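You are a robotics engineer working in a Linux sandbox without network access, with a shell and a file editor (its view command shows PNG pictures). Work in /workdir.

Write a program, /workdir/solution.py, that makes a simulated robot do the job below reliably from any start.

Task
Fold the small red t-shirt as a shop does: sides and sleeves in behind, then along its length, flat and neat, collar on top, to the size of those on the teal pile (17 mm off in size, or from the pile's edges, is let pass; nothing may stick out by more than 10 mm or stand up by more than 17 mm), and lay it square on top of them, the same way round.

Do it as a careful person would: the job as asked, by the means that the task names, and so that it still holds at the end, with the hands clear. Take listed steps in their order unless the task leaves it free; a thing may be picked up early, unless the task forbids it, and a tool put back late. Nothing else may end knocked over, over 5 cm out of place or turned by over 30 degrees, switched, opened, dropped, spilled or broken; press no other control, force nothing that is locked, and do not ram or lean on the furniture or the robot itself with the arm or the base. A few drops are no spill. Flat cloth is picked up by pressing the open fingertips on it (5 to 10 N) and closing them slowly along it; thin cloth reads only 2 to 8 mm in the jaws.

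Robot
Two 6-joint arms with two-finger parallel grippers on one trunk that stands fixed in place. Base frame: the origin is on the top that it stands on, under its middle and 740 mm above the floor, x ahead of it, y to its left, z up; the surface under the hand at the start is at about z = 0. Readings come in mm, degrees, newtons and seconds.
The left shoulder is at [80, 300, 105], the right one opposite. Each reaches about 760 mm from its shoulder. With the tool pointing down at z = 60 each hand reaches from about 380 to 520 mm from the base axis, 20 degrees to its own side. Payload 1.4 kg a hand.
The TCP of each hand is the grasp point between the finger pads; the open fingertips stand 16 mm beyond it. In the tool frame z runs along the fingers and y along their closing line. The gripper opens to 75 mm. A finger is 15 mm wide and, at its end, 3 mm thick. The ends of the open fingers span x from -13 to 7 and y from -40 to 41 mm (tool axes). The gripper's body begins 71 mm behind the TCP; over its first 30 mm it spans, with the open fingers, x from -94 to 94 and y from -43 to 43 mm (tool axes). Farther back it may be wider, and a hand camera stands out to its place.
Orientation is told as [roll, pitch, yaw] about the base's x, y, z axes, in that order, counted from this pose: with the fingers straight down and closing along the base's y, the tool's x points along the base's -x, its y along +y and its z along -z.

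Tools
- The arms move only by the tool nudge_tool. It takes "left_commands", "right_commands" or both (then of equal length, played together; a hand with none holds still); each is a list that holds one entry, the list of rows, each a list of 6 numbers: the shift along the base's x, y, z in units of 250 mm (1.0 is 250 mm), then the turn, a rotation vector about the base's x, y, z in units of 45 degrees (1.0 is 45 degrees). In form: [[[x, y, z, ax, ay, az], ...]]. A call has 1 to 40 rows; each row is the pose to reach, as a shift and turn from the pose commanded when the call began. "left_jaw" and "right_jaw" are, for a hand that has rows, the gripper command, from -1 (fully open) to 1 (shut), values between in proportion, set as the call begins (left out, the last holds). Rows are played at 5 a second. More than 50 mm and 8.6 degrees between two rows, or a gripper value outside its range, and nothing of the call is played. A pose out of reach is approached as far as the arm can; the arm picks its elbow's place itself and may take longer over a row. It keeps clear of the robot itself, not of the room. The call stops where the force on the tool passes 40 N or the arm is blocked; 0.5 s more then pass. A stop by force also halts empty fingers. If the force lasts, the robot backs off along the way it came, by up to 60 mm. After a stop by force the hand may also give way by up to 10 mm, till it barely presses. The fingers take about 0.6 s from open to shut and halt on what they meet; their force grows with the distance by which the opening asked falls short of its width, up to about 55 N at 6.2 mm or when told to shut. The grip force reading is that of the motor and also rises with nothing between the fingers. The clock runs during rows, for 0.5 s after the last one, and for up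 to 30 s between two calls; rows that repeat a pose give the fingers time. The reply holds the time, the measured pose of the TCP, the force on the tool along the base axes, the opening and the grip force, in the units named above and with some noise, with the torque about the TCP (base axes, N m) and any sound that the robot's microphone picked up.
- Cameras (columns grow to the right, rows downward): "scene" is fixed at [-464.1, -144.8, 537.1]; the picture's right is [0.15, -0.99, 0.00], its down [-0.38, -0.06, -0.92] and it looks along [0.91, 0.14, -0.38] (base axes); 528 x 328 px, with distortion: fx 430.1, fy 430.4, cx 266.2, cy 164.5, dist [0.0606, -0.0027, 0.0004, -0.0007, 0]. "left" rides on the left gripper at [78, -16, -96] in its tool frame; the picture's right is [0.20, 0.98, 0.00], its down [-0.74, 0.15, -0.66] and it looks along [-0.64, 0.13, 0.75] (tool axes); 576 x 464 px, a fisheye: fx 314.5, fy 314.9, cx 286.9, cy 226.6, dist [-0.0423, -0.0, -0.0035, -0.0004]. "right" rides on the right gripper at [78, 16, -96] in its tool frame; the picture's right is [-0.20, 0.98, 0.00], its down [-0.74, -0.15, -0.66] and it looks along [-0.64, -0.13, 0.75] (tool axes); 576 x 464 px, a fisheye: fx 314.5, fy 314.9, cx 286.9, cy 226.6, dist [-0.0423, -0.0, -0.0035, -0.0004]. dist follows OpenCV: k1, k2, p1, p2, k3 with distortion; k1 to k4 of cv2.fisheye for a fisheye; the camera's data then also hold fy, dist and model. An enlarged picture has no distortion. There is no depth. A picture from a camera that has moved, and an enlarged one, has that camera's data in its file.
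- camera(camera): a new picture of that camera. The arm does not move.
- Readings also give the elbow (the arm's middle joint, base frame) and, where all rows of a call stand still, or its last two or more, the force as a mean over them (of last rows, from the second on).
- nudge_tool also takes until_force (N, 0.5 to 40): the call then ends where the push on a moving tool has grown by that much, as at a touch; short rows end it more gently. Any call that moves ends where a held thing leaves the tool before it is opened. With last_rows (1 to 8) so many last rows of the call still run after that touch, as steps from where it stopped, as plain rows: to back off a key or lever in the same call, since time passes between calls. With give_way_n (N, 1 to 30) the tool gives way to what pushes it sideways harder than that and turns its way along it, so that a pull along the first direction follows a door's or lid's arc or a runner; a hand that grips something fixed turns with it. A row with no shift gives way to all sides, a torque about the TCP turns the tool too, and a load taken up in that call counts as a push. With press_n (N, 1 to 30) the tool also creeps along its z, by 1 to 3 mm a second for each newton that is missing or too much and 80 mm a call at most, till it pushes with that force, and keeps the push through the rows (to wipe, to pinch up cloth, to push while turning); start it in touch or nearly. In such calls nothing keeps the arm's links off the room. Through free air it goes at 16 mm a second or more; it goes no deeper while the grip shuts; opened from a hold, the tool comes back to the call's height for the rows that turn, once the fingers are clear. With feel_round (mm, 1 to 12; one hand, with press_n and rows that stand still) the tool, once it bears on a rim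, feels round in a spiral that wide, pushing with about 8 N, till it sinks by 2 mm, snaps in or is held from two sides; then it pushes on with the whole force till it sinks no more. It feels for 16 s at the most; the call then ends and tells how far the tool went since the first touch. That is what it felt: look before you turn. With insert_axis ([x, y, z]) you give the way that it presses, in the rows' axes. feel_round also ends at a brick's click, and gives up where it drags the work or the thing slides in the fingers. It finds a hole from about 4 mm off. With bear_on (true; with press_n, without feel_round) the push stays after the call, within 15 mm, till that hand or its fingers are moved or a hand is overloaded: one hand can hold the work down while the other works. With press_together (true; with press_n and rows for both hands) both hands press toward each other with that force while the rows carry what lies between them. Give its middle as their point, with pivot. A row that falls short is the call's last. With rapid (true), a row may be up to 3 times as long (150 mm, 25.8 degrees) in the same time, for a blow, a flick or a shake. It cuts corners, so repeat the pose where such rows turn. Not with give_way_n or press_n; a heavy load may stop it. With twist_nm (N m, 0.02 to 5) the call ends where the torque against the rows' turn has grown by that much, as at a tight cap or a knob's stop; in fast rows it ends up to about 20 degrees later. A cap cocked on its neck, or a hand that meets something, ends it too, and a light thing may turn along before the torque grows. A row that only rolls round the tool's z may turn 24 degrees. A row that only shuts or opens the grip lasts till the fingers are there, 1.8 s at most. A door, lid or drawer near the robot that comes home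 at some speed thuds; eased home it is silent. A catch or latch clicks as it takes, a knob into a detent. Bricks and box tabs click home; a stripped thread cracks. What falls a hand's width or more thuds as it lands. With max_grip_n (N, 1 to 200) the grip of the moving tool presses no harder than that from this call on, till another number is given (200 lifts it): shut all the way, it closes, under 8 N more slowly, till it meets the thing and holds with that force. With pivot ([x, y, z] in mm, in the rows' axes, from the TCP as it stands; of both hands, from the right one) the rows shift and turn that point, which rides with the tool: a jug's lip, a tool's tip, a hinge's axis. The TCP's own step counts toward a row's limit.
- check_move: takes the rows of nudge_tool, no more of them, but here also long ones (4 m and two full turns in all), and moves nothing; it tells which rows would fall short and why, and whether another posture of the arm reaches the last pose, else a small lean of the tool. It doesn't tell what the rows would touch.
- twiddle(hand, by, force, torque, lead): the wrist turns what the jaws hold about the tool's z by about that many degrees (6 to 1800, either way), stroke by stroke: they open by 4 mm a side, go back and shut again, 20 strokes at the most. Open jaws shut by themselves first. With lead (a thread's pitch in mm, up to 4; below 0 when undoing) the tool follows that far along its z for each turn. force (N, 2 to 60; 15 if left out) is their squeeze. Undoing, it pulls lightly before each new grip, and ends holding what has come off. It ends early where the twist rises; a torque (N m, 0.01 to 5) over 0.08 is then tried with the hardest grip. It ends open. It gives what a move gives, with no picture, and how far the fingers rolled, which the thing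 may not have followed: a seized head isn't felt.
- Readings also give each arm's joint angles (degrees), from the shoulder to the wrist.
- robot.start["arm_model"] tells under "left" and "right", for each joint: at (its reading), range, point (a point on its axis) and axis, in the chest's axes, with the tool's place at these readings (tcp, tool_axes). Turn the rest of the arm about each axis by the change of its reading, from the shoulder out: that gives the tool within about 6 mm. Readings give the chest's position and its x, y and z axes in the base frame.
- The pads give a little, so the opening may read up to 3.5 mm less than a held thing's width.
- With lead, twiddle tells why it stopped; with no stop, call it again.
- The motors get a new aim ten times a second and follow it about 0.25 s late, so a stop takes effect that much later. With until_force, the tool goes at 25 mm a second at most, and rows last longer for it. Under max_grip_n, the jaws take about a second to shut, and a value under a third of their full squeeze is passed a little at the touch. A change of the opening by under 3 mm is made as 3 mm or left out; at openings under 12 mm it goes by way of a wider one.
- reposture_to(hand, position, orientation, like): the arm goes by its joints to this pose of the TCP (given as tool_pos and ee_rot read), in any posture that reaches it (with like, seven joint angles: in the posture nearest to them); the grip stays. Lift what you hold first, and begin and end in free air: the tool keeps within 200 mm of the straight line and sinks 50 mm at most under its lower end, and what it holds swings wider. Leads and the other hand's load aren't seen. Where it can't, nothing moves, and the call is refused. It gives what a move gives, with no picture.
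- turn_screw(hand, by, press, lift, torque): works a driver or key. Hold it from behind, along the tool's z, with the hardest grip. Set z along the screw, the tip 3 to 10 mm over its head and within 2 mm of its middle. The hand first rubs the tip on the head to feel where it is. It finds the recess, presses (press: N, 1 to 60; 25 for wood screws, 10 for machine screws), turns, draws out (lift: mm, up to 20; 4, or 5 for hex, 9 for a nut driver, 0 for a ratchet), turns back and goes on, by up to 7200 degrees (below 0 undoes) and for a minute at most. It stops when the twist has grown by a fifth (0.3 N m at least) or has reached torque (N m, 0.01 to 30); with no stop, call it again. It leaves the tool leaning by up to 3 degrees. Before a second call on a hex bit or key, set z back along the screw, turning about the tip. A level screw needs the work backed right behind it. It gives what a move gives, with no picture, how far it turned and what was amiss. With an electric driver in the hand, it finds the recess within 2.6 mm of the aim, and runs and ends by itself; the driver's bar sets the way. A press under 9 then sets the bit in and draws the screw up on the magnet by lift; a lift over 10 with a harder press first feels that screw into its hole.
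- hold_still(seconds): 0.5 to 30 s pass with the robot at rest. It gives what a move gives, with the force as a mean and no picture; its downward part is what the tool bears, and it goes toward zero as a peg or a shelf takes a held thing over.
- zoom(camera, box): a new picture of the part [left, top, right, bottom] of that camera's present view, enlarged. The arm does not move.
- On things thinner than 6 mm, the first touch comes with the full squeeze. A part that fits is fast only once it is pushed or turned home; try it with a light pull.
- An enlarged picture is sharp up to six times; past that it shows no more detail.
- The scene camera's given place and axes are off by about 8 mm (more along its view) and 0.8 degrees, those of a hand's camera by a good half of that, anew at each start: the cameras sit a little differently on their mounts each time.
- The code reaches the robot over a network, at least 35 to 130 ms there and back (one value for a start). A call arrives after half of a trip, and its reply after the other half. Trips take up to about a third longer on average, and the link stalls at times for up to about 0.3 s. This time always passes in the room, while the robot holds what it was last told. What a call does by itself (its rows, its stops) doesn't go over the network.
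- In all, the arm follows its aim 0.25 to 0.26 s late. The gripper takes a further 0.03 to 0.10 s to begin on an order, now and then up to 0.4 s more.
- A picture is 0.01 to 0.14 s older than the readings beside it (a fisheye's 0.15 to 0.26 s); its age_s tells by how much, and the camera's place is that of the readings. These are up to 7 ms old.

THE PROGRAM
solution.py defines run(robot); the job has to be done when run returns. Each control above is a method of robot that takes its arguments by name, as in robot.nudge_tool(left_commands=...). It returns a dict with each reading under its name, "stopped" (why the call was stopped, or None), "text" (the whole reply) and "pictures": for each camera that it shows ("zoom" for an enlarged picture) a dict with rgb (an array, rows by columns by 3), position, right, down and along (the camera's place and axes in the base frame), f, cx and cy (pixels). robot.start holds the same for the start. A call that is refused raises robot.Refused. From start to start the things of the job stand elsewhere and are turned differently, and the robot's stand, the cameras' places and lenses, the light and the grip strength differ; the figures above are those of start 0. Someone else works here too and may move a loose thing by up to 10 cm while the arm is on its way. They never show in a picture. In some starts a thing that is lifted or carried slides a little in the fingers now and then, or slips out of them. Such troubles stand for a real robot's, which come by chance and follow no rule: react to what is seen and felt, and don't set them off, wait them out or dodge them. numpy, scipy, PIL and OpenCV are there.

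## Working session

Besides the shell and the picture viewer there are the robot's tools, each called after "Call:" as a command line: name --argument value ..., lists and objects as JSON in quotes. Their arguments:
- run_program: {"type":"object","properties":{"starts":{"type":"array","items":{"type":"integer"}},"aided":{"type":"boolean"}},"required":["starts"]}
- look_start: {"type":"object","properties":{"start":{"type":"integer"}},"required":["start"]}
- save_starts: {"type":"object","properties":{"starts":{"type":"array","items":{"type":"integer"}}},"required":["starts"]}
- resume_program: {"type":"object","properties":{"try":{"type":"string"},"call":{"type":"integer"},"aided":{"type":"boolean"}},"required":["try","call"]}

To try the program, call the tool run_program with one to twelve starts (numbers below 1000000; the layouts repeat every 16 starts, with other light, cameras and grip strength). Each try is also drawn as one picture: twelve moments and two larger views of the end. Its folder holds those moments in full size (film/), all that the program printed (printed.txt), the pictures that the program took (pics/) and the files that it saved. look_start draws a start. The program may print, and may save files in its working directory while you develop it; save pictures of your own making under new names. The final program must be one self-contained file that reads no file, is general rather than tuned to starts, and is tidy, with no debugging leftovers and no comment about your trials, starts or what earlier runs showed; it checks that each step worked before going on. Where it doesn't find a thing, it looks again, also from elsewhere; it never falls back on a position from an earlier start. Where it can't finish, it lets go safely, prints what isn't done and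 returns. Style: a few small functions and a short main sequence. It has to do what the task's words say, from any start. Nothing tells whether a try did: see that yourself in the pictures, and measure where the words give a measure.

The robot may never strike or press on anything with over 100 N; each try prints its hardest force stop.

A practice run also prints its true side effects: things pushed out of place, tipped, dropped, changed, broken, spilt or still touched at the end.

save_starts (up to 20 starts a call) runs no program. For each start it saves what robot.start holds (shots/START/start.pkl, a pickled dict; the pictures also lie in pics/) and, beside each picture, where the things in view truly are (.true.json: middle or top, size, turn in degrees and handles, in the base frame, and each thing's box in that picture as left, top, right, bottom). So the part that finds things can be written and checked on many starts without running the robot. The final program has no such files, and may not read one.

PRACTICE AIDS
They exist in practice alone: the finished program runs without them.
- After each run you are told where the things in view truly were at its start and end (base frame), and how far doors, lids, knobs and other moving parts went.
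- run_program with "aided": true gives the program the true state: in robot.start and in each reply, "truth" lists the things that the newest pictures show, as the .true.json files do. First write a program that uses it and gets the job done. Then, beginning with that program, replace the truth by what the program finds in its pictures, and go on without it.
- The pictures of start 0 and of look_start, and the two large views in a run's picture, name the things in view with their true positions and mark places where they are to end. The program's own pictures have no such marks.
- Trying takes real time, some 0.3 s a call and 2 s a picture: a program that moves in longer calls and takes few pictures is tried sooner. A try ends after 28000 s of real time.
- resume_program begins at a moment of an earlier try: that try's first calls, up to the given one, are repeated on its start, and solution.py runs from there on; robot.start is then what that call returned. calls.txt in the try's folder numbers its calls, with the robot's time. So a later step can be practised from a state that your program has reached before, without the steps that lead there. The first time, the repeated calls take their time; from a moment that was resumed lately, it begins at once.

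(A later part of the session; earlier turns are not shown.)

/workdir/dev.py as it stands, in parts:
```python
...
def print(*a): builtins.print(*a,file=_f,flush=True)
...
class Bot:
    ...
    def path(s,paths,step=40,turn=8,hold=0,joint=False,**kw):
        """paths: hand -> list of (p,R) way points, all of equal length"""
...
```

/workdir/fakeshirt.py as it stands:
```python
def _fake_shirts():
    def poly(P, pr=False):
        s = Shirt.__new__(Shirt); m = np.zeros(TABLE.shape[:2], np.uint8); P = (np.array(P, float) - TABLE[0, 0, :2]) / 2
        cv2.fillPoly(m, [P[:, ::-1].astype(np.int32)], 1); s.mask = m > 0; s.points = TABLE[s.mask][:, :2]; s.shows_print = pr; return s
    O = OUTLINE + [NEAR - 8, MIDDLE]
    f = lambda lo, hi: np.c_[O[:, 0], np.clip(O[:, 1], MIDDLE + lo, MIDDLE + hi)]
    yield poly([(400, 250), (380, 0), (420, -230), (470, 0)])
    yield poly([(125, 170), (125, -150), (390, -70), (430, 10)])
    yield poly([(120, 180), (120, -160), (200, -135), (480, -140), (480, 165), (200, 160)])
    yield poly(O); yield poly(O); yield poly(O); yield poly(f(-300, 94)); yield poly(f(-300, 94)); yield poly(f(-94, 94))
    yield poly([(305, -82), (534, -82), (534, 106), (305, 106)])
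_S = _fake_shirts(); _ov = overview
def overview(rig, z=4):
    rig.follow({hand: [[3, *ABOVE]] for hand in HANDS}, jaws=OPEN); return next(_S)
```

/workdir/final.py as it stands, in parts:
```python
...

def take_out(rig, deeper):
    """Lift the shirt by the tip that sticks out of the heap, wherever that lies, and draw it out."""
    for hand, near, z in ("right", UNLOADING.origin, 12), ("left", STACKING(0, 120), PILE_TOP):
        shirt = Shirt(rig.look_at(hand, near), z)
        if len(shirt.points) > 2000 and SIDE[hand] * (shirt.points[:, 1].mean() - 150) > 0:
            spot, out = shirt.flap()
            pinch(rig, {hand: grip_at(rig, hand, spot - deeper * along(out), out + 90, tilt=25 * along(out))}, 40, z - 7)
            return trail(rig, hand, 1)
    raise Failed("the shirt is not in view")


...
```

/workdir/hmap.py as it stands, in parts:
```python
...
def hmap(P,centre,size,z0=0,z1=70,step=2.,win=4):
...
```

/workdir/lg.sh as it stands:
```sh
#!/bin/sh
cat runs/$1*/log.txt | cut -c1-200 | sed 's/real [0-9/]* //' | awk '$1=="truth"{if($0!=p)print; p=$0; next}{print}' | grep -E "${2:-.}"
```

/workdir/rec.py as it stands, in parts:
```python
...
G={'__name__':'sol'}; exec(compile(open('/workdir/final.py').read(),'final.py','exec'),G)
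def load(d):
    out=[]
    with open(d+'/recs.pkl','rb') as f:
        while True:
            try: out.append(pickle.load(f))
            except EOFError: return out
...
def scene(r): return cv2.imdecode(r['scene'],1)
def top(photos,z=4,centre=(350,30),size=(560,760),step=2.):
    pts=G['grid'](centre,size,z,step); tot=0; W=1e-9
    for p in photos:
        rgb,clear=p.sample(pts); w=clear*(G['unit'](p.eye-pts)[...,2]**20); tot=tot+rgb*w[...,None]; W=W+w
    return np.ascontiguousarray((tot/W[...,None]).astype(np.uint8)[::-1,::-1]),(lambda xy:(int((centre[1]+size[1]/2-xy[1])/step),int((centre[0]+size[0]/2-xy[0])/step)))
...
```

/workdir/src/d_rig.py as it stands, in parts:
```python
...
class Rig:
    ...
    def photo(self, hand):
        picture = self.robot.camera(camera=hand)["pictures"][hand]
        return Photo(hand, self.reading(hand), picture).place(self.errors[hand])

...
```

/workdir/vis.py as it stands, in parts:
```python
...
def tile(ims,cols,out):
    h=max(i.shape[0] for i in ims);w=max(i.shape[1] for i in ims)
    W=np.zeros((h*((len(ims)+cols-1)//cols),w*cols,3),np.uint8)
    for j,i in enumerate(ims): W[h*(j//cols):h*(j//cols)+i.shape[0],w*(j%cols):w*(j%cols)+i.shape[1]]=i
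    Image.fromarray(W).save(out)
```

View /workdir/v/a.png

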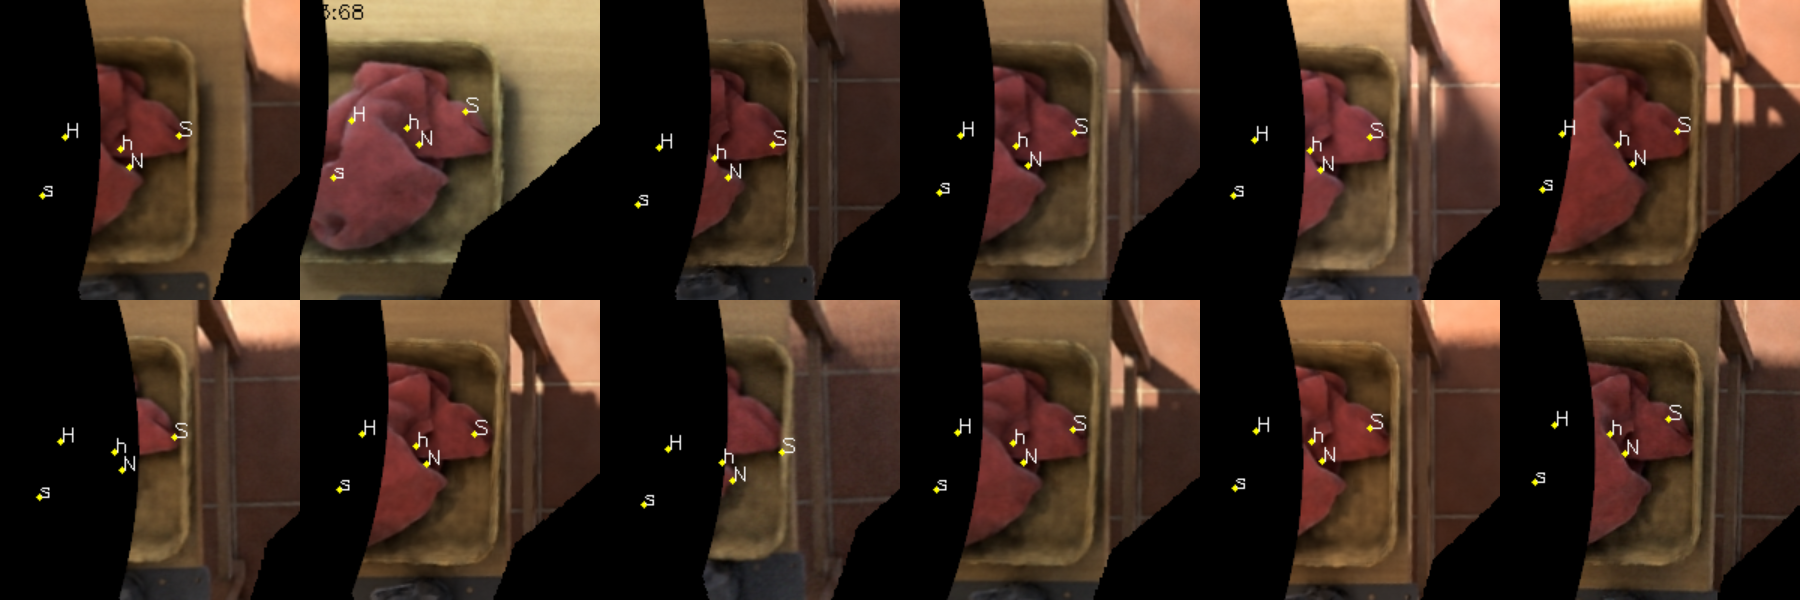

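```bash
cd /workdir && grep -n -A22 "def take_out" old/src017/*.py | cut -d- -f3- | head -40; grep -n -A10 "def flap" old/src017/*.py | cut -d- -f3-; for d in runs/017_start*; do echo ${d##*start} $(grep -E "take_out/pinch" $d/log.txt | grep -v let_go | tail -1 | sed 's/.*| [rl] //' | cut -d' ' -f1,2,4 ) $(grep -B30 -m1 "take_out/pinch" $d/log.txt | grep truth | tail -1); done; cat > /tmp/h.py <<'EOF'
import sys; sys.path.insert(0,'/workdir')
from hmap import *
ims=[]
for s in (33,37,39):
    R=[r for r in load(f'runs/027_start{s}') if 'pic' in r and 'take_out' in r['where']][:3]; P=[photo(r) for r in R]
    c=(232,-280); ims+=[top(P,30,c,(280,280),280/450)[0]]
    H,_=hmap(P,c,(280,280),0,140); im=cv2.applyColorMap(np.clip(H*2,0,255).astype(np.uint8),cv2.COLORMAP_TURBO)[...,::-1]; im=cv2.resize(im,(450,450),interpolation=0)
    for r in range(8,H.shape[0],10):
        for q in range(8,H.shape[1],10): cv2.putText(im,str(int(H[r,q])),(int(q*450/H.shape[1])-8,int(r*450/H.shape[0])+4),0,.38,(255,255,255))
    ims.append(im)
vis.tile(ims[:4],4,'v/a.png')
EOF
python3 /tmp/h.py
```

```text
old/src017/e_spread.py:100:def take_out(rig):
    """Lift the shirt from the parked basket by the tip that sticks out of the heap."""
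    spot, out = Shirt(rig.look_at({"right": PARKING - [0, 50]}), 12).flap()
    pinch(rig, {"right": grip_at(rig, "right", spot, out + 90, tilt=25 * along(out))}, opening=40, height=5)
    trail(rig, "right", 1)


def lay_out(rig, yaws, span, neatly):
    """Stretch the shirt between the hands, let it hang beyond the table's far edge, and draw it onto the table."""
    def move(*legs):
        rig.carry({hand: [(x, MIDDLE + SIDE[hand] * width / 2, z, yaws[hand], tilt, 0) for x, width, z, tilt in legs] for hand in HANDS})
        check_hold(rig, HANDS)

    move((400, span - 30, 260, 0), (540, span, 420, 0), (640, span, 410, 0))
    if neatly:
        move((640, span, 200, 0), (500, span, 100, 0), (260, span, 60, 0), (NEAR, span, TOUCH + 14, 0))
    else:
        move((640, span, 200, 0), (500, span, 100, 0), (250, min(span, 340), 90, 0), (NEAR - 6, min(span, 290), 75, 0))
    let_go(rig, HANDS)


def lay_by_tips(rig, tips):
    """Pinch across these (spot, heading) tips and lay the shirt out with them pointing apart."""
old/src017/c_find.py:80:    def flap(self):
        """The tip that sticks out farthest from the bulk of the cloth."""
        depth = depth_in(self.mask)
        return self.tip(-depth_in(depth >= min(44, 0.7 * depth.max()))[self.mask])

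    def edge(self, start, angle):
        """The point where the cloth ends on the way from start along this heading."""
        u, v = Frame(start, angle).local(self.points).T
        return start + along(angle) * (u[np.abs(v) < 5].max(initial=0) + 1)

    def hem(self):
16 241,-399,58 0,27,-98 w1.6 truth 239,-284,8 226,-343,7 240,-405,7 179,-260,7 neck 208,-354,47 open 0.18 top 124.0
17 248,-233,60 -2,23,69 w0.0 truth 265,-274,8 253,-334,7 270,-394,7 202,-253,7 neck 237,-346,48 open 0.18 top 124.0
18 243,-406,50 4,29,-100 w2.4 truth 235,-280,8 223,-340,7 238,-401,7 174,-258,7 neck 205,-350,48 open 0.17 top 125.0
19 244,-392,33 -1,23,-90 w4.4 truth 241,-278,8 231,-338,7 246,-400,7 180,-257,7 neck 212,-350,45 open 0.18 top 123.0
20 242,-399,32 2,26,-107 w3.8 truth 243,-274,8 232,-333,7 247,-395,7 183,-252,7 neck 215,-344,50 open 0.18 top 124.0
21 247,-389,35 3,25,-81 w6.7 truth 244,-279,8 230,-339,7 245,-400,7 183,-255,7 neck 213,-350,46 open 0.18 top 123.0
22 247,-405,52 -1,27,-106 w2.7 truth 232,-283,8 221,-343,7 236,-405,7 171,-261,7 neck 201,-357,42 open 0.18 top 121.0
23 242,-401,30 3,25,-96 w5.1 truth 248,-279,8 237,-338,7 251,-400,7 188,-256,7 neck 217,-353,43 open 0.18 top 121.0
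24 249,-391,48 -1,30,-102 w2.5 truth 229,-285,8 216,-344,7 227,-407,7 171,-260,7 neck 196,-354,47 open 0.17 top 124.0
25 242,-397,30 3,25,-99 w5.0 truth 250,-278,8 239,-337,7 253,-399,7 189,-255,7 neck 220,-349,46 open 0.18 top 123.0
26 240,-402,28 1,23,-105 w5.1 truth 251,-275,8 240,-334,7 253,-397,7 191,-252,7 neck 220,-346,44 open 0.18 top 123.0
27 234,-408,28 4,23,-106 w2.6 truth 249,-271,8 239,-331,7 257,-393,7 187,-251,7 neck 219,-345,43 open 0.18 top 121.0
```

View /workdir/v/a.png

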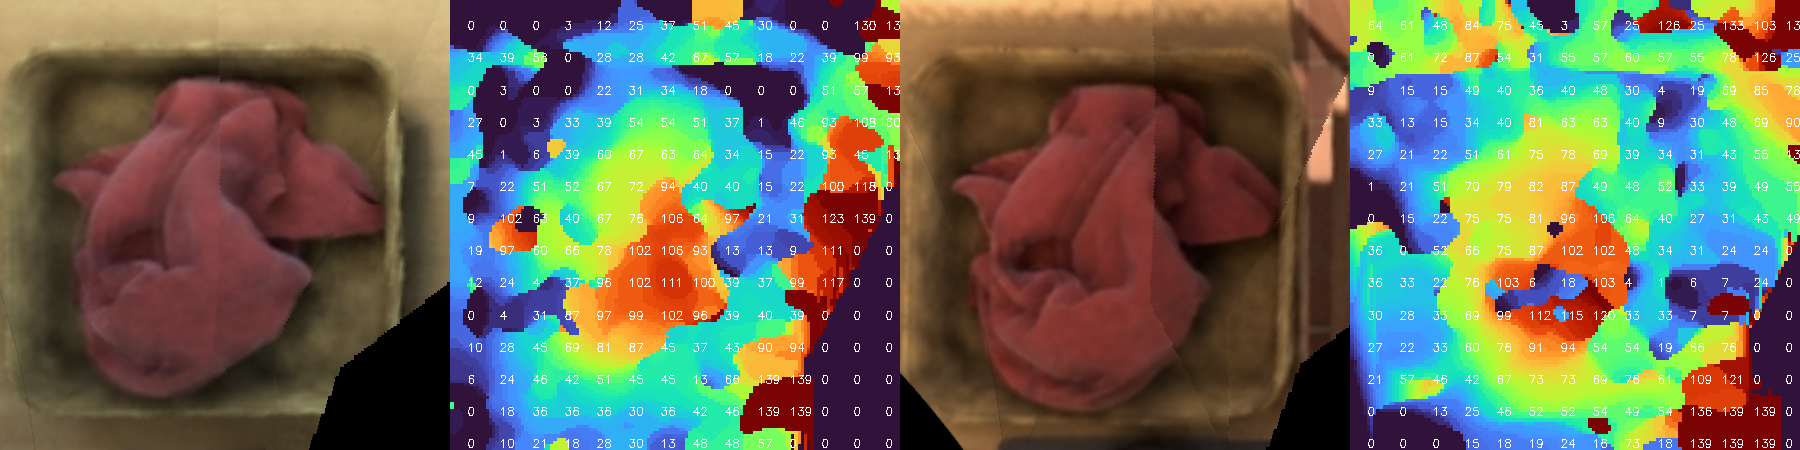

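```bash
cd /workdir && python3 story.py 027 spread 180 34 39 35 41; for s in 34 39 35 41; do echo $s $(grep -E "FIT|FAILED|MISSED" runs/027_start$s/log.txt | cut -c1-70 | tr -s ' \n' ' '); done
```

```text
34 MISSED MISSED FAILED the left arm stopped short of [325. 6. 66.] FAILED stopped in row 35 (right hand): the arm was blocked; the com MISSED MISSED MISSED FAILED the fingers keep missing the cloth
39 MISSED MISSED FIT 0.37 hem 464,-5 -179 False 99520 MISSED FIT 0.55 hem 173,29 -11 False 125580 FAILED the left arm stopped short of [641. 140. 426.] FIT 0.52 hem 209,24 -3 False 116836
35 MISSED MISSED FIT 0.36 hem 450,6 -176 True 97156 FIT 0.76 hem 132,12 -2 False 135520 FIT 0.92 hem 157,10 -1 False 141492
41 MISSED MISSED FIT 0.2 hem 227,-164 89 False 69008 FIT 0.32 hem 449,15 -172 False 96852 FIT 0.65 hem 157,26 -11 False 135772 FIT 0.9 hem 152,0 1 False 142148
```

View /workdir/v/a.png

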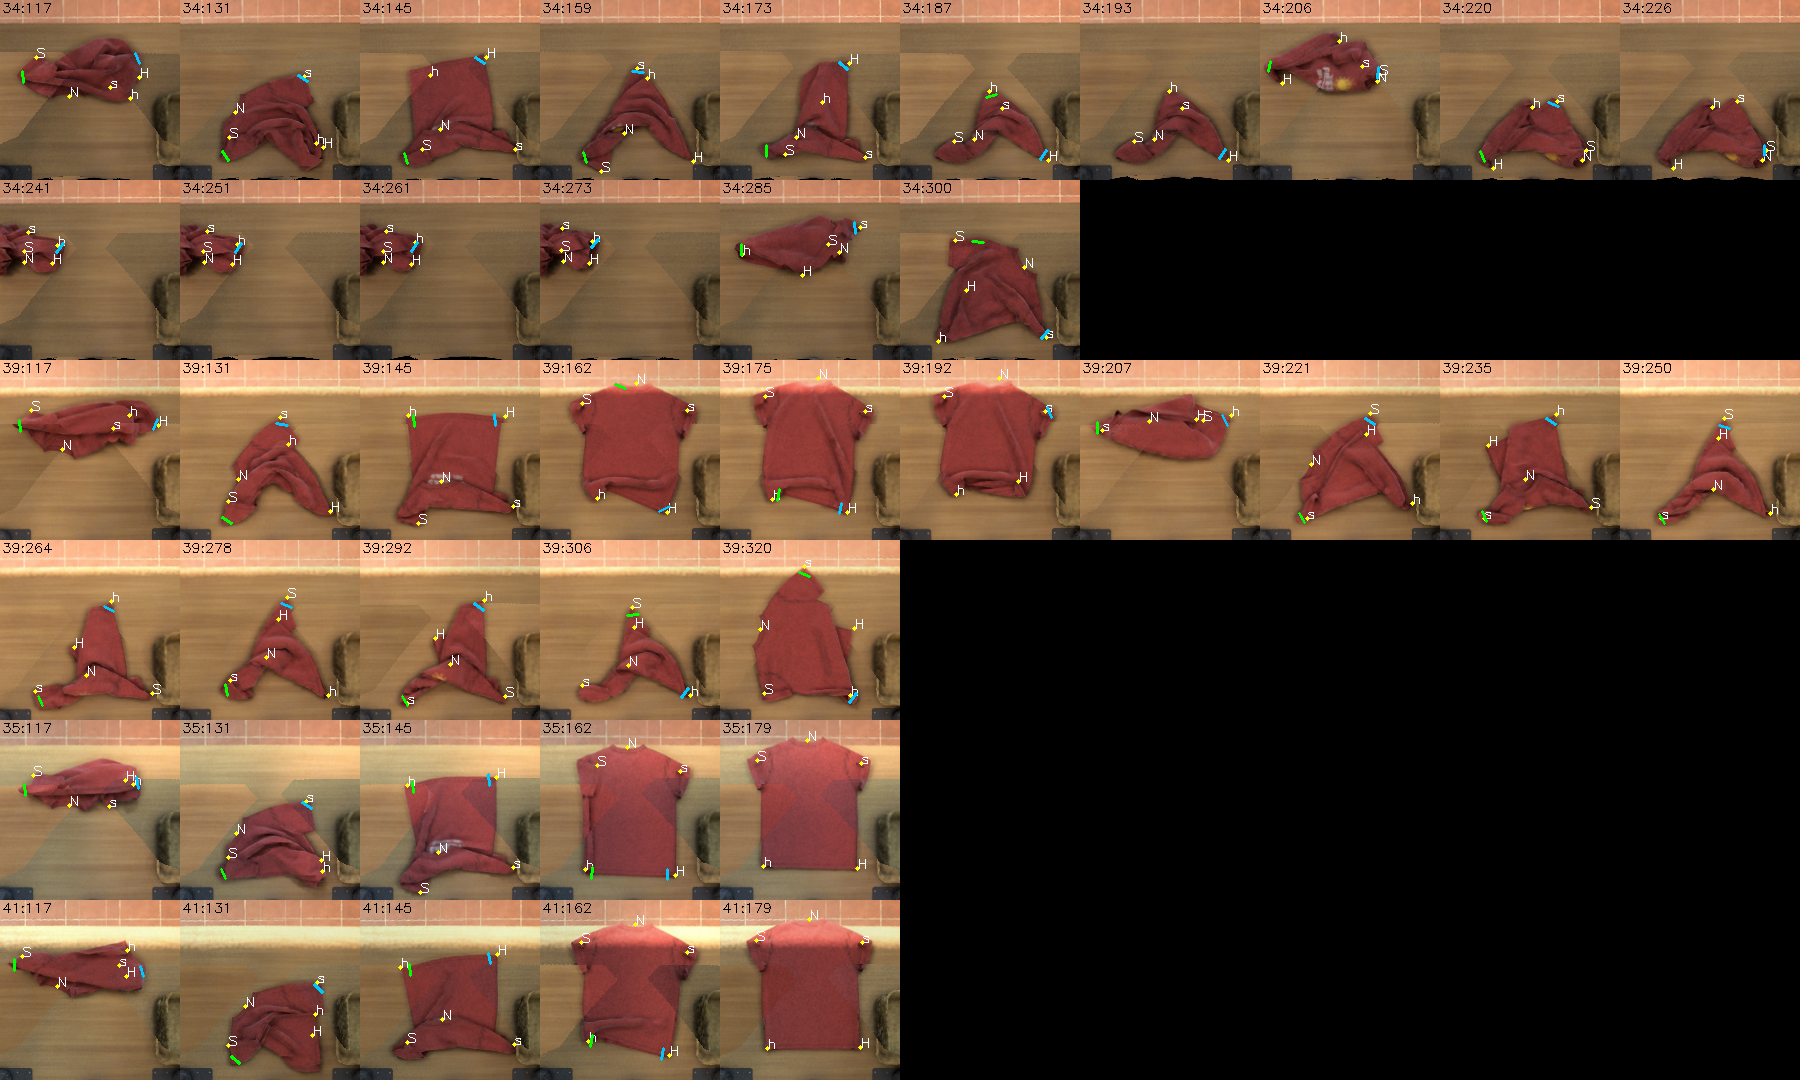

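```bash
cd /workdir && cat > /tmp/s.py <<'EOF'
import sys; sys.path.insert(0,'/workdir')
from rec import *
ims=[]
for s,a,b in ((39,146,161),(41,146,161),(39,222,234),(34,160,172)):
    for r in load(f'runs/027_start{s}'):
        if a<=r['n']<=b:
            if 'scene' in r: im=cv2.resize(scene(r)[:,60:468],(300,241))
            elif 'close' in r and r['hand']=='left': im=cv2.resize(cv2.imdecode(r['close'],1),(300,241))
            else: continue
            cv2.putText(im,f"{s}:{r['n']}",(2,12),0,.45,(255,255,0)); ims.append(im)
vis.tile(ims,6,'v/a.png')
EOF
python3 /tmp/s.py; awk '/^#14[6-9] |^#15[0-9] |^#16[01] /,/^#/' runs/027_start39/log.txt | cut -c1-190 | sed 's/real [0-9/]* //;s/spread.insist.better_hold.//'; sed -n '/^#149 /,/^#162 /p' runs/027_start39/log.txt | grep truth | uniq | head -12
```

```text
#147 t=256 lay_by_hem/pinch/pinch n=26 | l 448,132,70 -5,-12,-90 F-4,2,-1 w27.4 g0 | r 451,-141,67 5,-9,93 F4,2,1 w27.8 g0 
#148 t=258 lay_by_hem/pinch/pinch n=2 | l 449,130,26 -5,-12,-90 F1,-1,1 w27.4 g0 | r 454,-140,28 4,-10,93 F1,1,1 w27.8 g0 
#149 t=259 lay_by_hem/pinch/pinch/press n=4 | l 448,128,17 -5,-12,-90 F2,-1,3 w27.4 g0 | r 453,-140,17 4,-10,93 F0,0,1 w27.8 g0 
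#150 t=260 lay_by_hem/pinch/pinch/press n=4 | l 447,129,17 -4,-12,-90 F4,-1,6 w27.4 g0 | r 453,-139,16 4,-10,93 F3,1,6 w27.8 g0 
#151 t=266 lay_by_hem/pinch/pinch n=1 | l 449,127,15 -4,-12,-90 F1,0,8 w2.2 g15 | r 453,-137,15 3,-10,93 F4,1,9 w3.0 g42 
#154 t=271 lay_by_hem/lay_out/move n=18 | l 632,139,384 78,-14,-106 F2,-2,1 w2.2 g14 | r 634,-141,385 -77,-13,104 F-9,-2,-7 w2.6 g40 
#156 t=276 lay_by_hem/lay_out/move n=24 | l 165,142,37 -1,-4,-91 F1,-3,1 w2.2 g14 | r 164,-141,39 -1,-3,92 F2,3,1 w2.6 g40 
#159 t=278 lay_by_hem/lay_out/let_go/let_go n=1 | l 164,143,37 -1,-4,-92 F1,0,-1 w40.3 g0 | r 163,-144,38 -1,-2,92 F0,1,0 w39.6 g0 
#160 t=279 lay_by_hem/lay_out/let_go/let_go n=6 | l 216,158,168 -1,-4,-91 F-2,1,-2 w40.3 g0 | r 217,-158,169 0,-1,92 F-2,-3,-2 w39.6 g0 
#161 t=285 overview n=25 | l 318,152,400 -47,28,59 F0,-1,-2 w75.1 g0 | r 316,-148,403 47,28,-59 F0,0,-2 w74.7 g0 
   truth 466,-172,11 469,143,6 109,121,10 163,-203,6 neck 244,39,6 open 0.68 top 39.0
   truth 647,-170,389 649,136,397 708,137,37 733,-165,50 neck 699,-5,-21 open 0.15 top 397.0
   truth 175,-173,34 185,146,30 503,168,24 488,-183,22 neck 574,-11,4 open 0.9 top 34.0
   truth 142,-115,7 188,119,10 505,170,24 482,-183,22 neck 573,-12,3 open 0.86 top 45.0
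   truth 141,-115,4 184,136,8 528,160,24 477,-174,22 neck 588,-19,-6 open 0.85 top 39.0
   truth 160,-115,11 197,109,11 528,160,24 477,-176,22 neck 588,-20,-5 open 0.85 top 27.0
   truth 225,-118,71 248,117,81 529,161,24 477,-176,22 neck 588,-20,-5 open 0.75 top 94.0
   truth 245,-86,29 203,122,8 529,161,24 477,-176,22 neck 588,-20,-5 open 0.8 top 41.0
   truth 457,-92,17 471,-193,2 450,-101,1 416,126,151 neck 444,73,2 open 0.32 top 166.0
   truth 452,-78,19 464,-194,2 450,-101,1 414,206,76 neck 445,81,2 open 0.41 top 92.0
   truth 452,-79,19 464,-194,2 450,-101,1 416,235,26 neck 445,79,2 open 0.43 top 45.0
   truth 753,-52,193 646,-212,394 720,-70,101 639,188,396 neck 698,125,260 open 0.3 top 409.0
```

View /workdir/v/a.png

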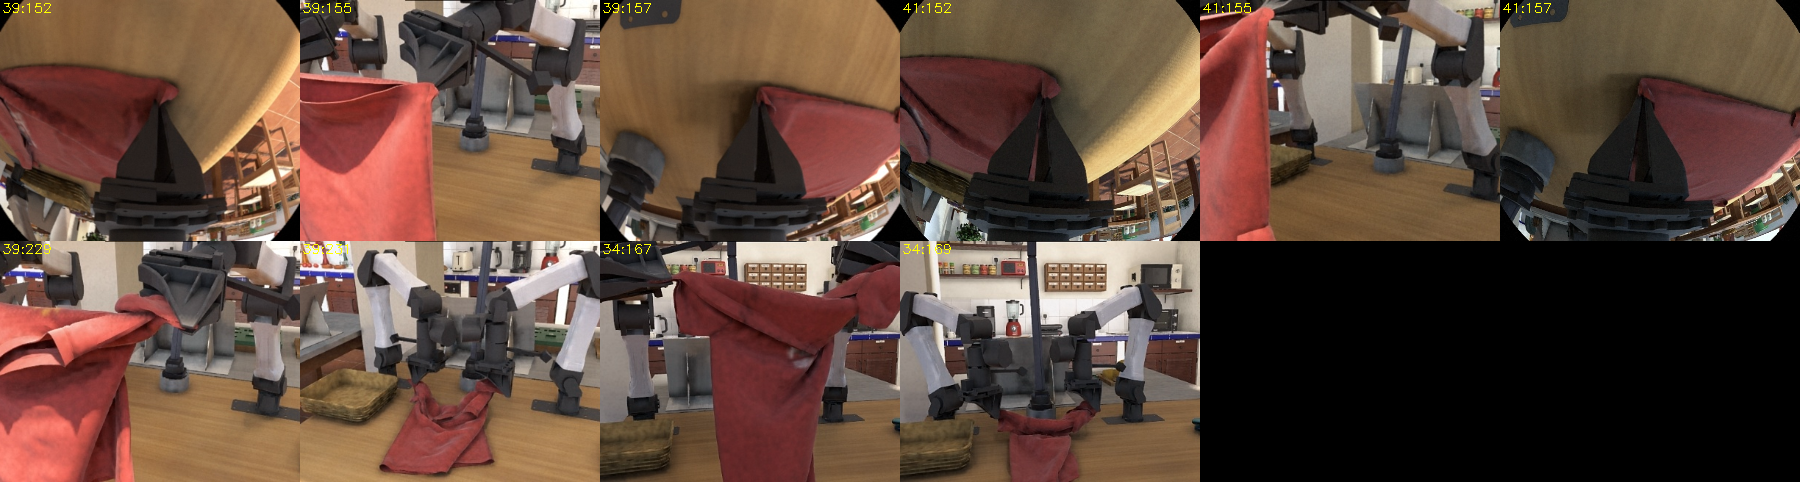

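```bash
cd /workdir && for s in 39 34; do grep -B4 "FAILED" runs/027_start$s/log.txt | grep -v truth | cut -c1-420 | sed 's/real [0-9/]* //;s/spread.insist.better_hold.//' | head -9; done; cat dry3.py; cat dry1.py | head -40
```

```text
#187 t=329 lay_by_hem/lay_out/move n=21 | l 265,112,88 2,-9,-99 F-3,1,-2 w3.0 g60 | r 226,-98,79 -4,-8,82 F0,2,0 w2.2 g60 
   TEXT ['right hand out of reach, approached as far as the arm can: row 3 (row 3: the arm would meet the other arm; short by 18.0 mm and 1.0 degrees)', 'the left forearm leant on something, up to 5 N']
   FAILED the left arm stopped short of [641. 140. 426.]
#189 t=383 lay_by_tips/pinch/pinch n=36 | l 334,40,127 0,0,-156 F-1,1,-2 w44.5 g0 | r 232,-167,127 2,1,57 F1,0,2 w43.9 g0 
   TEXT ['left hand out of reach, approached as far as the arm can: row 33 (row 33: the arm would meet the other arm; short by 35.0 mm and 4.0 degrees)', 'right hand out of reach, approached as far as the arm can: row 33 (row 33: the arm would meet the other arm; short by 13.0 mm and 1.0 degrees)']
   FAILED the left arm stopped short of [325.   6.  66.]
--
#222 t=469 lay_by_tips/pinch/pinch n=35 | l 183,164,89 -3,10,-69 F-2,1,-1 w43.9 g0 | r 302,-72,90 3,-2,158 F-2,-2,-1 w43.9 g0 stopped in row 35 (right hand): the arm was blocked; the commanded pose is now the measured one
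   TEXT ['the left forearm leant on something, up to 14 N', 'stopped in row 35 (right hand): the arm was blocked; the commanded pose is now the measured one']
   FAILED stopped in row 35 (right hand): the arm was blocked; the commanded pose is now the measured one
--
#267 t=584 lay_by_tips/pinch/pinch n=1 | l 451,349,13 1,0,67 F3,2,7 w0.0 g46 | r 448,158,17 -1,-30,55 F-3,-4,7 w5.6 g9 
"""kinematic dry run with recorded pictures: checks reach, row limits and sim time"""
import sys,os,pickle,numpy as np
os.makedirs('/tmp/dry%s_start0'%sys.argv[2],exist_ok=True); src=open('/workdir/solution.py').read(); os.chdir('/tmp/dry%s_start0'%sys.argv[2])
if os.path.exists('recs.pkl'): os.remove('recs.pkl')
G={'__name__':'sol'}; exec(compile(src,'solution.py','exec'),G); G['SCENE']=False
sys.path.insert(0,'/workdir'); import base0
L=pickle.load(open('/workdir/runs/012_start0/log.pkl','rb'))
class Robot:
    Refused=RuntimeError
    def __init__(s):
        s.start=pickle.load(open('/workdir/shots/0/start.pkl','rb')); s.q={h:np.delete(s.start[h+'_joint angles'],2) for h in G['HANDS']}; s.w={h:75 for h in s.q}; s.t=0
    def nudge_tool(s,**k):
        P={}
        for h in s.q:
            if h+'_jaw' in k: s.w[h]=max(4,(1-k[h+'_jaw'])*37.5)
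            if h+'_commands' in k:
                rows=np.array(k[h+'_commands'][0]); p0,R0=base0.fk(h,s.q[h]); pp,RR=p0,R0; P[h]=[]
                for r in rows:
                    p=p0+r[:3]*250; R=G['Rotation'].from_rotvec(r[3:]*45,degrees=True).as_matrix()@R0
                    if np.linalg.norm(p-pp)>(150 if k.get('rapid') else 50) or np.degrees(G['Rotation'].from_matrix(R@RR.T).magnitude())>(25.8 if k.get('rapid') else 8.6): G['note']('  !!row too long')
                    if base0.margin(h,p,R)<0: G['note']('  !!limit',h,p.round())
                    pp,RR=p,R; P[h].append(base0.ik(h,p,R))
                    if p[2]<10: G['note']('  !!low',h,p.round())
                s.q[h]=base0.ik(h,pp,RR)
        n=len(next(iter(P.values())))
        def sp(h,q):
            _,J,p,R=G['chain'](h,q); return np.array([J[2],J[3],J[4],J[4]+R@[0,0,36],p,(J[1]+J[2])/2,(J[2]+J[3])/2])
        rr=np.array([85,64,70,70,38,50,47])
        d=min((np.linalg.norm(sp('left',P['left'][i] if 'left' in P else s.q['left'])[:,None]-sp('right',P['right'][i] if 'right' in P else s.q['right']),axis=2)-rr-rr[:,None]).min() for i in range(n))
        if d<45: G['note']('  !!gap',round(d))
        s.t+=n*.2+.6; r=dict(time=s.t,stopped=None,text='time')
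        for h in s.q:
            p,R=base0.fk(h,s.q[h]); r.update({h+'_tool_pos':list(p),h+'_ee_rot':list(base0.rpy(R)),h+'_force':[0,0,0],h+'_width':s.w[h],h+'_grip_force':50*(s.w[h]<5),h+'_joint angles':list(np.insert(s.q[h],2,0))})
        return r
    def camera(s,camera):
        e=min((e for e in L[:22] if e['cam']==camera),key=lambda e:np.abs(np.delete(e[camera+'_joint angles'],2)-s.q[camera]).sum())
        p=dict(e['pic']); p0,R0=base0.fk(camera,np.delete(e[camera+'_joint angles'],2)); p1,R1=base0.fk(camera,s.q[camera]); D=R1@R0.T
        p['position']=p1+D@(p['position']-p0)
        for k in ('right','down','along'): p[k]=D@p[k]
        return dict(pictures={camera:p})
def cal(rig):
    [rig.follow({h:[q] for h in G['HANDS']}) for q in G['SURVEY']]; rig.errors=pickle.load(open(f'/workdir/v/E{sys.argv[1]}.pkl','rb'))
G['calibrate']=cal


S0=G['Shirt']; F=G['Frame']
def poly(P,pr=False):
    T=G['TABLE']; s=S0.__new__(S0); m=np.zeros(T.shape[:2],np.uint8); P=(np.array(P,float)-T[0,0,:2])/2
    G['cv2'].fillPoly(m,[P[:,::-1].astype(np.int32)],1); s.mask=m>0; s.points=T[s.mask][:,:2]; s.shows_print=pr; return s
O=G['OUTLINE']+[138,0]
f=lambda lo,hi,dx=0:np.c_[O[:,0]+dx,np.clip(O[:,1],lo,hi)]
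def g(l,r,dx=0):
    P=O.copy(); P[0,1]=l; P[-1,1]=r; return P+[dx,0]
SH=[poly([(400,250),(380,0),(420,-230),(470,0)]),poly([(125,170),(125,-150),(390,-70),(430,10)]),poly([(120,180),(120,-160),(200,-160),(480,-160),(480,160),(200,160)]),poly(O)]
SH+=[poly(O),poly(g(88,-160)),poly(g(78,-78)),poly(g(88,-88,-50)),poly(f(-300,92,-50))] if int(sys.argv[2])%2==0 else [poly(O),poly(g(88,-160)),poly(f(-300,92)),poly(f(-300,92)),poly(f(-92,92))]
SH+=[poly(f(-92,92,-50))]
def ov(rig,z=4):
    rig.follow({h:[[3,*G['ABOVE']]] for h in G['HANDS']},jaws=75); return SH.pop(0)
G['overview']=ov
G['Rig'].photo=lambda s,h:None
_p=np.load('/workdir/v/piles.npy')[int(sys.argv[2])%16]; W=dict(pile=F(_p[:2],_p[2]),basket=F(*[((279,-267),9),((387,-124),-31),((317,-182),35),((339,-111),-23)][int(sys.argv[2])%4]))
G['find_pile']=lambda ph:W['pile']; G['find_basket']=lambda ph:W['basket']
_pp,_sb=G['push_pile'],G['slide_basket']
def pp(rig,pile,side,goal):
    up=rig.upright; leans=[]
    def spy(h,st):
        q=up(h,st)
        if st[2]<40: z=-G['chain'](h,q+rig.errors[h][:6])[3][:,2]; a=G['along'](pile.angle+side); leans.append((np.degrees(-z[:2]@a),np.degrees(z[:2]@[-a[1],a[0]])))
        return q
    rig.upright=spy; e=_pp(rig,pile,side,goal); del rig.upright
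    d=(goal.origin-pile.origin)@G['along'](pile.angle+side)/6; W['pile']=F(e,pile.angle+np.clip(goal.angle-pile.angle,-d,d)); leans=np.array(leans)
    G['note']('  !!push',side,G['I']([*pile.origin,pile.angle]),'->',G['I']([*e,W['pile'].angle]),'back',G['I']([leans[:,0].min(),leans[:,0].max()]),'side',round(abs(leans[:,1]).max())); return e
def sb(rig,b,goal): _sb(rig,b,goal); W['basket']=goal
G['push_pile'],G['slide_basket']=pp,sb
def fakeshirt(ph,z=4):
    if z==12: s=poly([(150,-330),(320,-330),(320,-200),(150,-200)]); s.flap=lambda:(np.array([250.,-335]),-85); return s
    return poly([W['pile'](a*110,b*92) for a,b in((1,1),(1,-1),(-1,-1),(-1,1))])
G['Shirt']=fakeshirt
N=[0]
def hs(*a):
    h=np.full((150,150),25.+42); N[0]+=1
    if N[0]==1: h[35,35]=h[115,115]=h[35,113]=h[115,37]=90
    return h
G['heights']=hs
if os.environ.get('PILE'):
    for k in ('spread','fold_sides','stack','take_out','move_basket'): G[k]=lambda *a:(F((0,0),0))
G['START']=int(sys.argv[2])
G['run'](Robot()); print(''.join(l for l in open('log.txt') if os.environ.get('ALL') or '!!' in l or 'EXC' in l),end='')
"""kinematic dry run with recorded pictures: checks reach, row limits and sim time"""
import sys,os,pickle,numpy as np
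os.makedirs('/tmp/dry_start0',exist_ok=True); src=open('/workdir/solution.py').read(); os.chdir('/tmp/dry_start0')
if os.path.exists('recs.pkl'): os.remove('recs.pkl')
G={'__name__':'sol'}; exec(compile(src,'solution.py','exec'),G); G['SCENE']=False
sys.path.insert(0,'/workdir'); import base0
L=pickle.load(open('/workdir/runs/012_start0/log.pkl','rb'))
class Robot:
    Refused=RuntimeError
    def __init__(s):
        s.start=pickle.load(open('/workdir/shots/0/start.pkl','rb')); s.q={h:np.delete(s.start[h+'_joint angles'],2) for h in G['HANDS']}; s.w={h:75 for h in s.q}; s.t=0
    def nudge_tool(s,**k):
        P={}
        for h in s.q:
            if h+'_jaw' in k: s.w[h]=max(4,(1-k[h+'_jaw'])*37.5)
            if h+'_commands' in k:
                rows=np.array(k[h+'_commands'][0]); p0,R0=base0.fk(h,s.q[h]); pp,RR=p0,R0; P[h]=[]
                for r in rows:
                    p=p0+r[:3]*250; R=G['Rotation'].from_rotvec(r[3:]*45,degrees=True).as_matrix()@R0
                    if np.linalg.norm(p-pp)>(150 if k.get('rapid') else 50) or np.degrees(G['Rotation'].from_matrix(R@RR.T).magnitude())>(25.8 if k.get('rapid') else 8.6): G['note']('  !!row too long')
                    if base0.margin(h,p,R)<0: G['note']('  !!limit',h,p.round())
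                    pp,RR=p,R; P[h].append(base0.ik(h,p,R))
                    if p[2]<10: G['note']('  !!low',h,p.round())
                s.q[h]=base0.ik(h,pp,RR)
        n=len(next(iter(P.values())))
        def sp(h,q):
            _,J,p,R=G['chain'](h,q); return np.array([J[2],J[3],J[4],J[4]+R@[0,0,36],p,(J[1]+J[2])/2,(J[2]+J[3])/2])
        rr=np.array([85,64,70,70,38,50,47])
        d=min((np.linalg.norm(sp('left',P['left'][i] if 'left' in P else s.q['left'])[:,None]-sp('right',P['right'][i] if 'right' in P else s.q['right']),axis=2)-rr-rr[:,None]).min() for i in range(n))
        if d<45: G['note']('  !!gap',round(d))
        s.t+=n*.2+.6; r=dict(time=s.t,stopped=None,text='time')
        for h in s.q:
            p,R=base0.fk(h,s.q[h]); r.update({h+'_tool_pos':list(p),h+'_ee_rot':list(base0.rpy(R)),h+'_force':[0,0,0],h+'_width':s.w[h],h+'_grip_force':50*(s.w[h]<5),h+'_joint angles':list(np.insert(s.q[h],2,0))})
        return r
    def camera(s,camera):
        e=min((e for e in L[:22] if e['cam']==camera),key=lambda e:np.abs(np.delete(e[camera+'_joint angles'],2)-s.q[camera]).sum())
        p=dict(e['pic']); p0,R0=base0.fk(camera,np.delete(e[camera+'_joint angles'],2)); p1,R1=base0.fk(camera,s.q[camera]); D=R1@R0.T
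        p['position']=p1+D@(p['position']-p0)
        for k in ('right','down','along'): p[k]=D@p[k]
        return dict(pictures={camera:p})
```

```bash
cd /workdir && cat > gapfit.py <<'EOF'
from rec import *
import re
from scipy.spatial.transform import Rotation as Ro
rows=[]
for f in sorted(glob.glob('runs/0[12][4-9]_*/log.txt')+glob.glob('runs/02[0-3]_*/log.txt')+glob.glob('runs/0[3-9]*/log.txt')):
    L=open(f).read().split('\n'); q={}
    for i,l in enumerate(L):
        if not l.startswith('#'): continue
        m=re.findall(r'\| ([lr]) (-?\d+),(-?\d+),(-?\d+) (-?\d+),(-?\d+),(-?\d+)',l)
        for x in m:
            h='left' if x[0]=='l' else 'right'; R=Ro.from_euler('xyz',[float(v) for v in x[4:]],degrees=True).as_matrix()@G['DOWN']
            q[h]=G['inverse'](h,np.array([float(v) for v in x[1:4]]),R)
        if len(q)<2 or any(v is None for v in q.values()): continue
        t=L[i+1] if i+1<len(L) else ''
        rows.append((f[5:16],l.split()[0],dict(q),('meet the other' in t)*'MEET'+('leant' in t)*' LEANT'))
def sp(h,q):
    _,J,p,R=G['chain'](h,q); return np.array([J[2],J[3],J[4],J[4]+R@[0,0,36],p,(J[1]+J[2])/2,(J[2]+J[3])/2])
rr=np.array([85,64,70,70,38,50,47])
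out=[]
for f,n,q,ev in rows:
    D=np.linalg.norm(sp('left',q['left'])[:,None]-sp('right',q['right']),axis=2)-rr-rr[:,None]
    out.append((round(D.min()),f,n,np.unravel_index(D.argmin(),D.shape),ev))
out.sort()
print(len(out)); print(*[f"{o[0]} {o[1]} {o[2]} {int(o[3][0])}{int(o[3][1])} {o[4]}" for o in out if o[4]],sep='\n')
print([ (o[0],f"{int(o[3][0])}{int(o[3][1])}") for o in out if not o[4]][:70])
EOF
python3 gapfit.py
```

```text
3372
-59 015_start15 #82 32 MEET
-57 015_start15 #83 32 MEET
-57 015_start15 #85 32 MEET
-56 015_start15 #79 21 MEET
-49 015_start15 #86 32 MEET
-44 015_start15 #87 32 MEET
-39 015_start15 #88 32 MEET
-38 015_start15 #91 32 MEET
-20 015_start15 #92 32 MEET
-13 015_start15 #94 32 MEET
-8 015_start15 #78 01 MEET
-6 015_start15 #73 01 MEET
-6 015_start15 #77 01 MEET
-5 015_start15 #74 01 MEET
-3 015_start15 #76 01 MEET
-1 015_start0/ #70 01 MEET
1 015_start1/ #78 10  LEANT
3 015_start0/ #69 02 MEET
5 015_start6/ #79 20 MEET
6 015_start6/ #78 20 MEET
11 015_start0/ #79 20 MEET
12 015_start0/ #78 20 MEET
16 021_start18 #12 33 MEET LEANT
16 027_start34 #189 22 MEET
16 027_start34 #222 11  LEANT
21 017_start19 #84 20 MEET
23 017_start19 #82 20 MEET
23 027_start39 #182 33  LEANT
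25 015_start1/ #70 02 MEET
25 027_start39 #183 33  LEANT
25 027_start39 #184 33  LEANT
26 027_start39 #187 33 MEET LEANT
27 027_start39 #181 33  LEANT
29 015_start1/ #69 02 MEET
29 022_start18 #14 33  LEANT
31 022_start18 #17 33  LEANT
36 027_start39 #178 33 MEET
38 015_start6/ #64 22 MEET
39 022_start18 #18 33  LEANT
40 015_start15 #69 02 MEET
40 015_start15 #70 02 MEET
40 015_start6/ #67 32 MEET
40 027_start39 #177 33 MEET
43 015_start6/ #66 32 MEET
44 015_start6/ #46 22 MEET
50 015_start0/ #67 22 MEET
51 015_start1/ #87 33 MEET
52 015_start0/ #64 22 MEET
52 017_start25 #90 33 MEET
54 015_start0/ #46 22 MEET
54 015_start0/ #66 22 MEET
61 017_start26 #116 33 MEET
66 015_start15 #46 33 MEET
66 015_start15 #64 33 MEET
66 017_start26 #101 33 MEET
476 017_start18 #44 00  LEANT
476 017_start24 #44 00  LEANT
478 017_start18 #45 00  LEANT
480 017_start24 #45 00  LEANT
[(-58, '21'), (-57, '32'), (-57, '32'), (-40, '32'), (-39, '32'), (-29, '01'), (-27, '01'), (-25, '01'), (-21, '32'), (-17, '01'), (-17, '01'), (-17, '01'), (-16, '10'), (-16, '10'), (-11, '10'), (-9, '10'), (-7, '01'), (-5, '01'), (-5, '01'), (7, '02'), (7, '02'), (9, '33'), (10, '10'), (11, '20'), (11, '20'), (12, '10'), (12, '10'), (12, '02'), (14, '22'), (15, '22'), (15, '22'), (15, '22'), (16, '20'), (16, '22'), (16, '11'), (17, '20'), (17, '30'), (17, '22'), (18, '22'), (19, '22'), (19, '22'), (20, '12'), (21, '30'), (21, '30'), (22, '11'), (22, '20'), (23, '33'), (23, '33'), (24, '22'), (24, '30'), (24, '33'), (25, '22'), (25, '22'), (25, '22'), (25, '02'), (25, '11'), (26, '02'), (26, '11'), (26, '33'), (27, '30'), (27, '11'), (29, '11'), (29, '33'), (30, '03'), (30, '22'), (31, '03'), (31, '02'), (32, '03'), (32, '02'), (32, '33')]
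```

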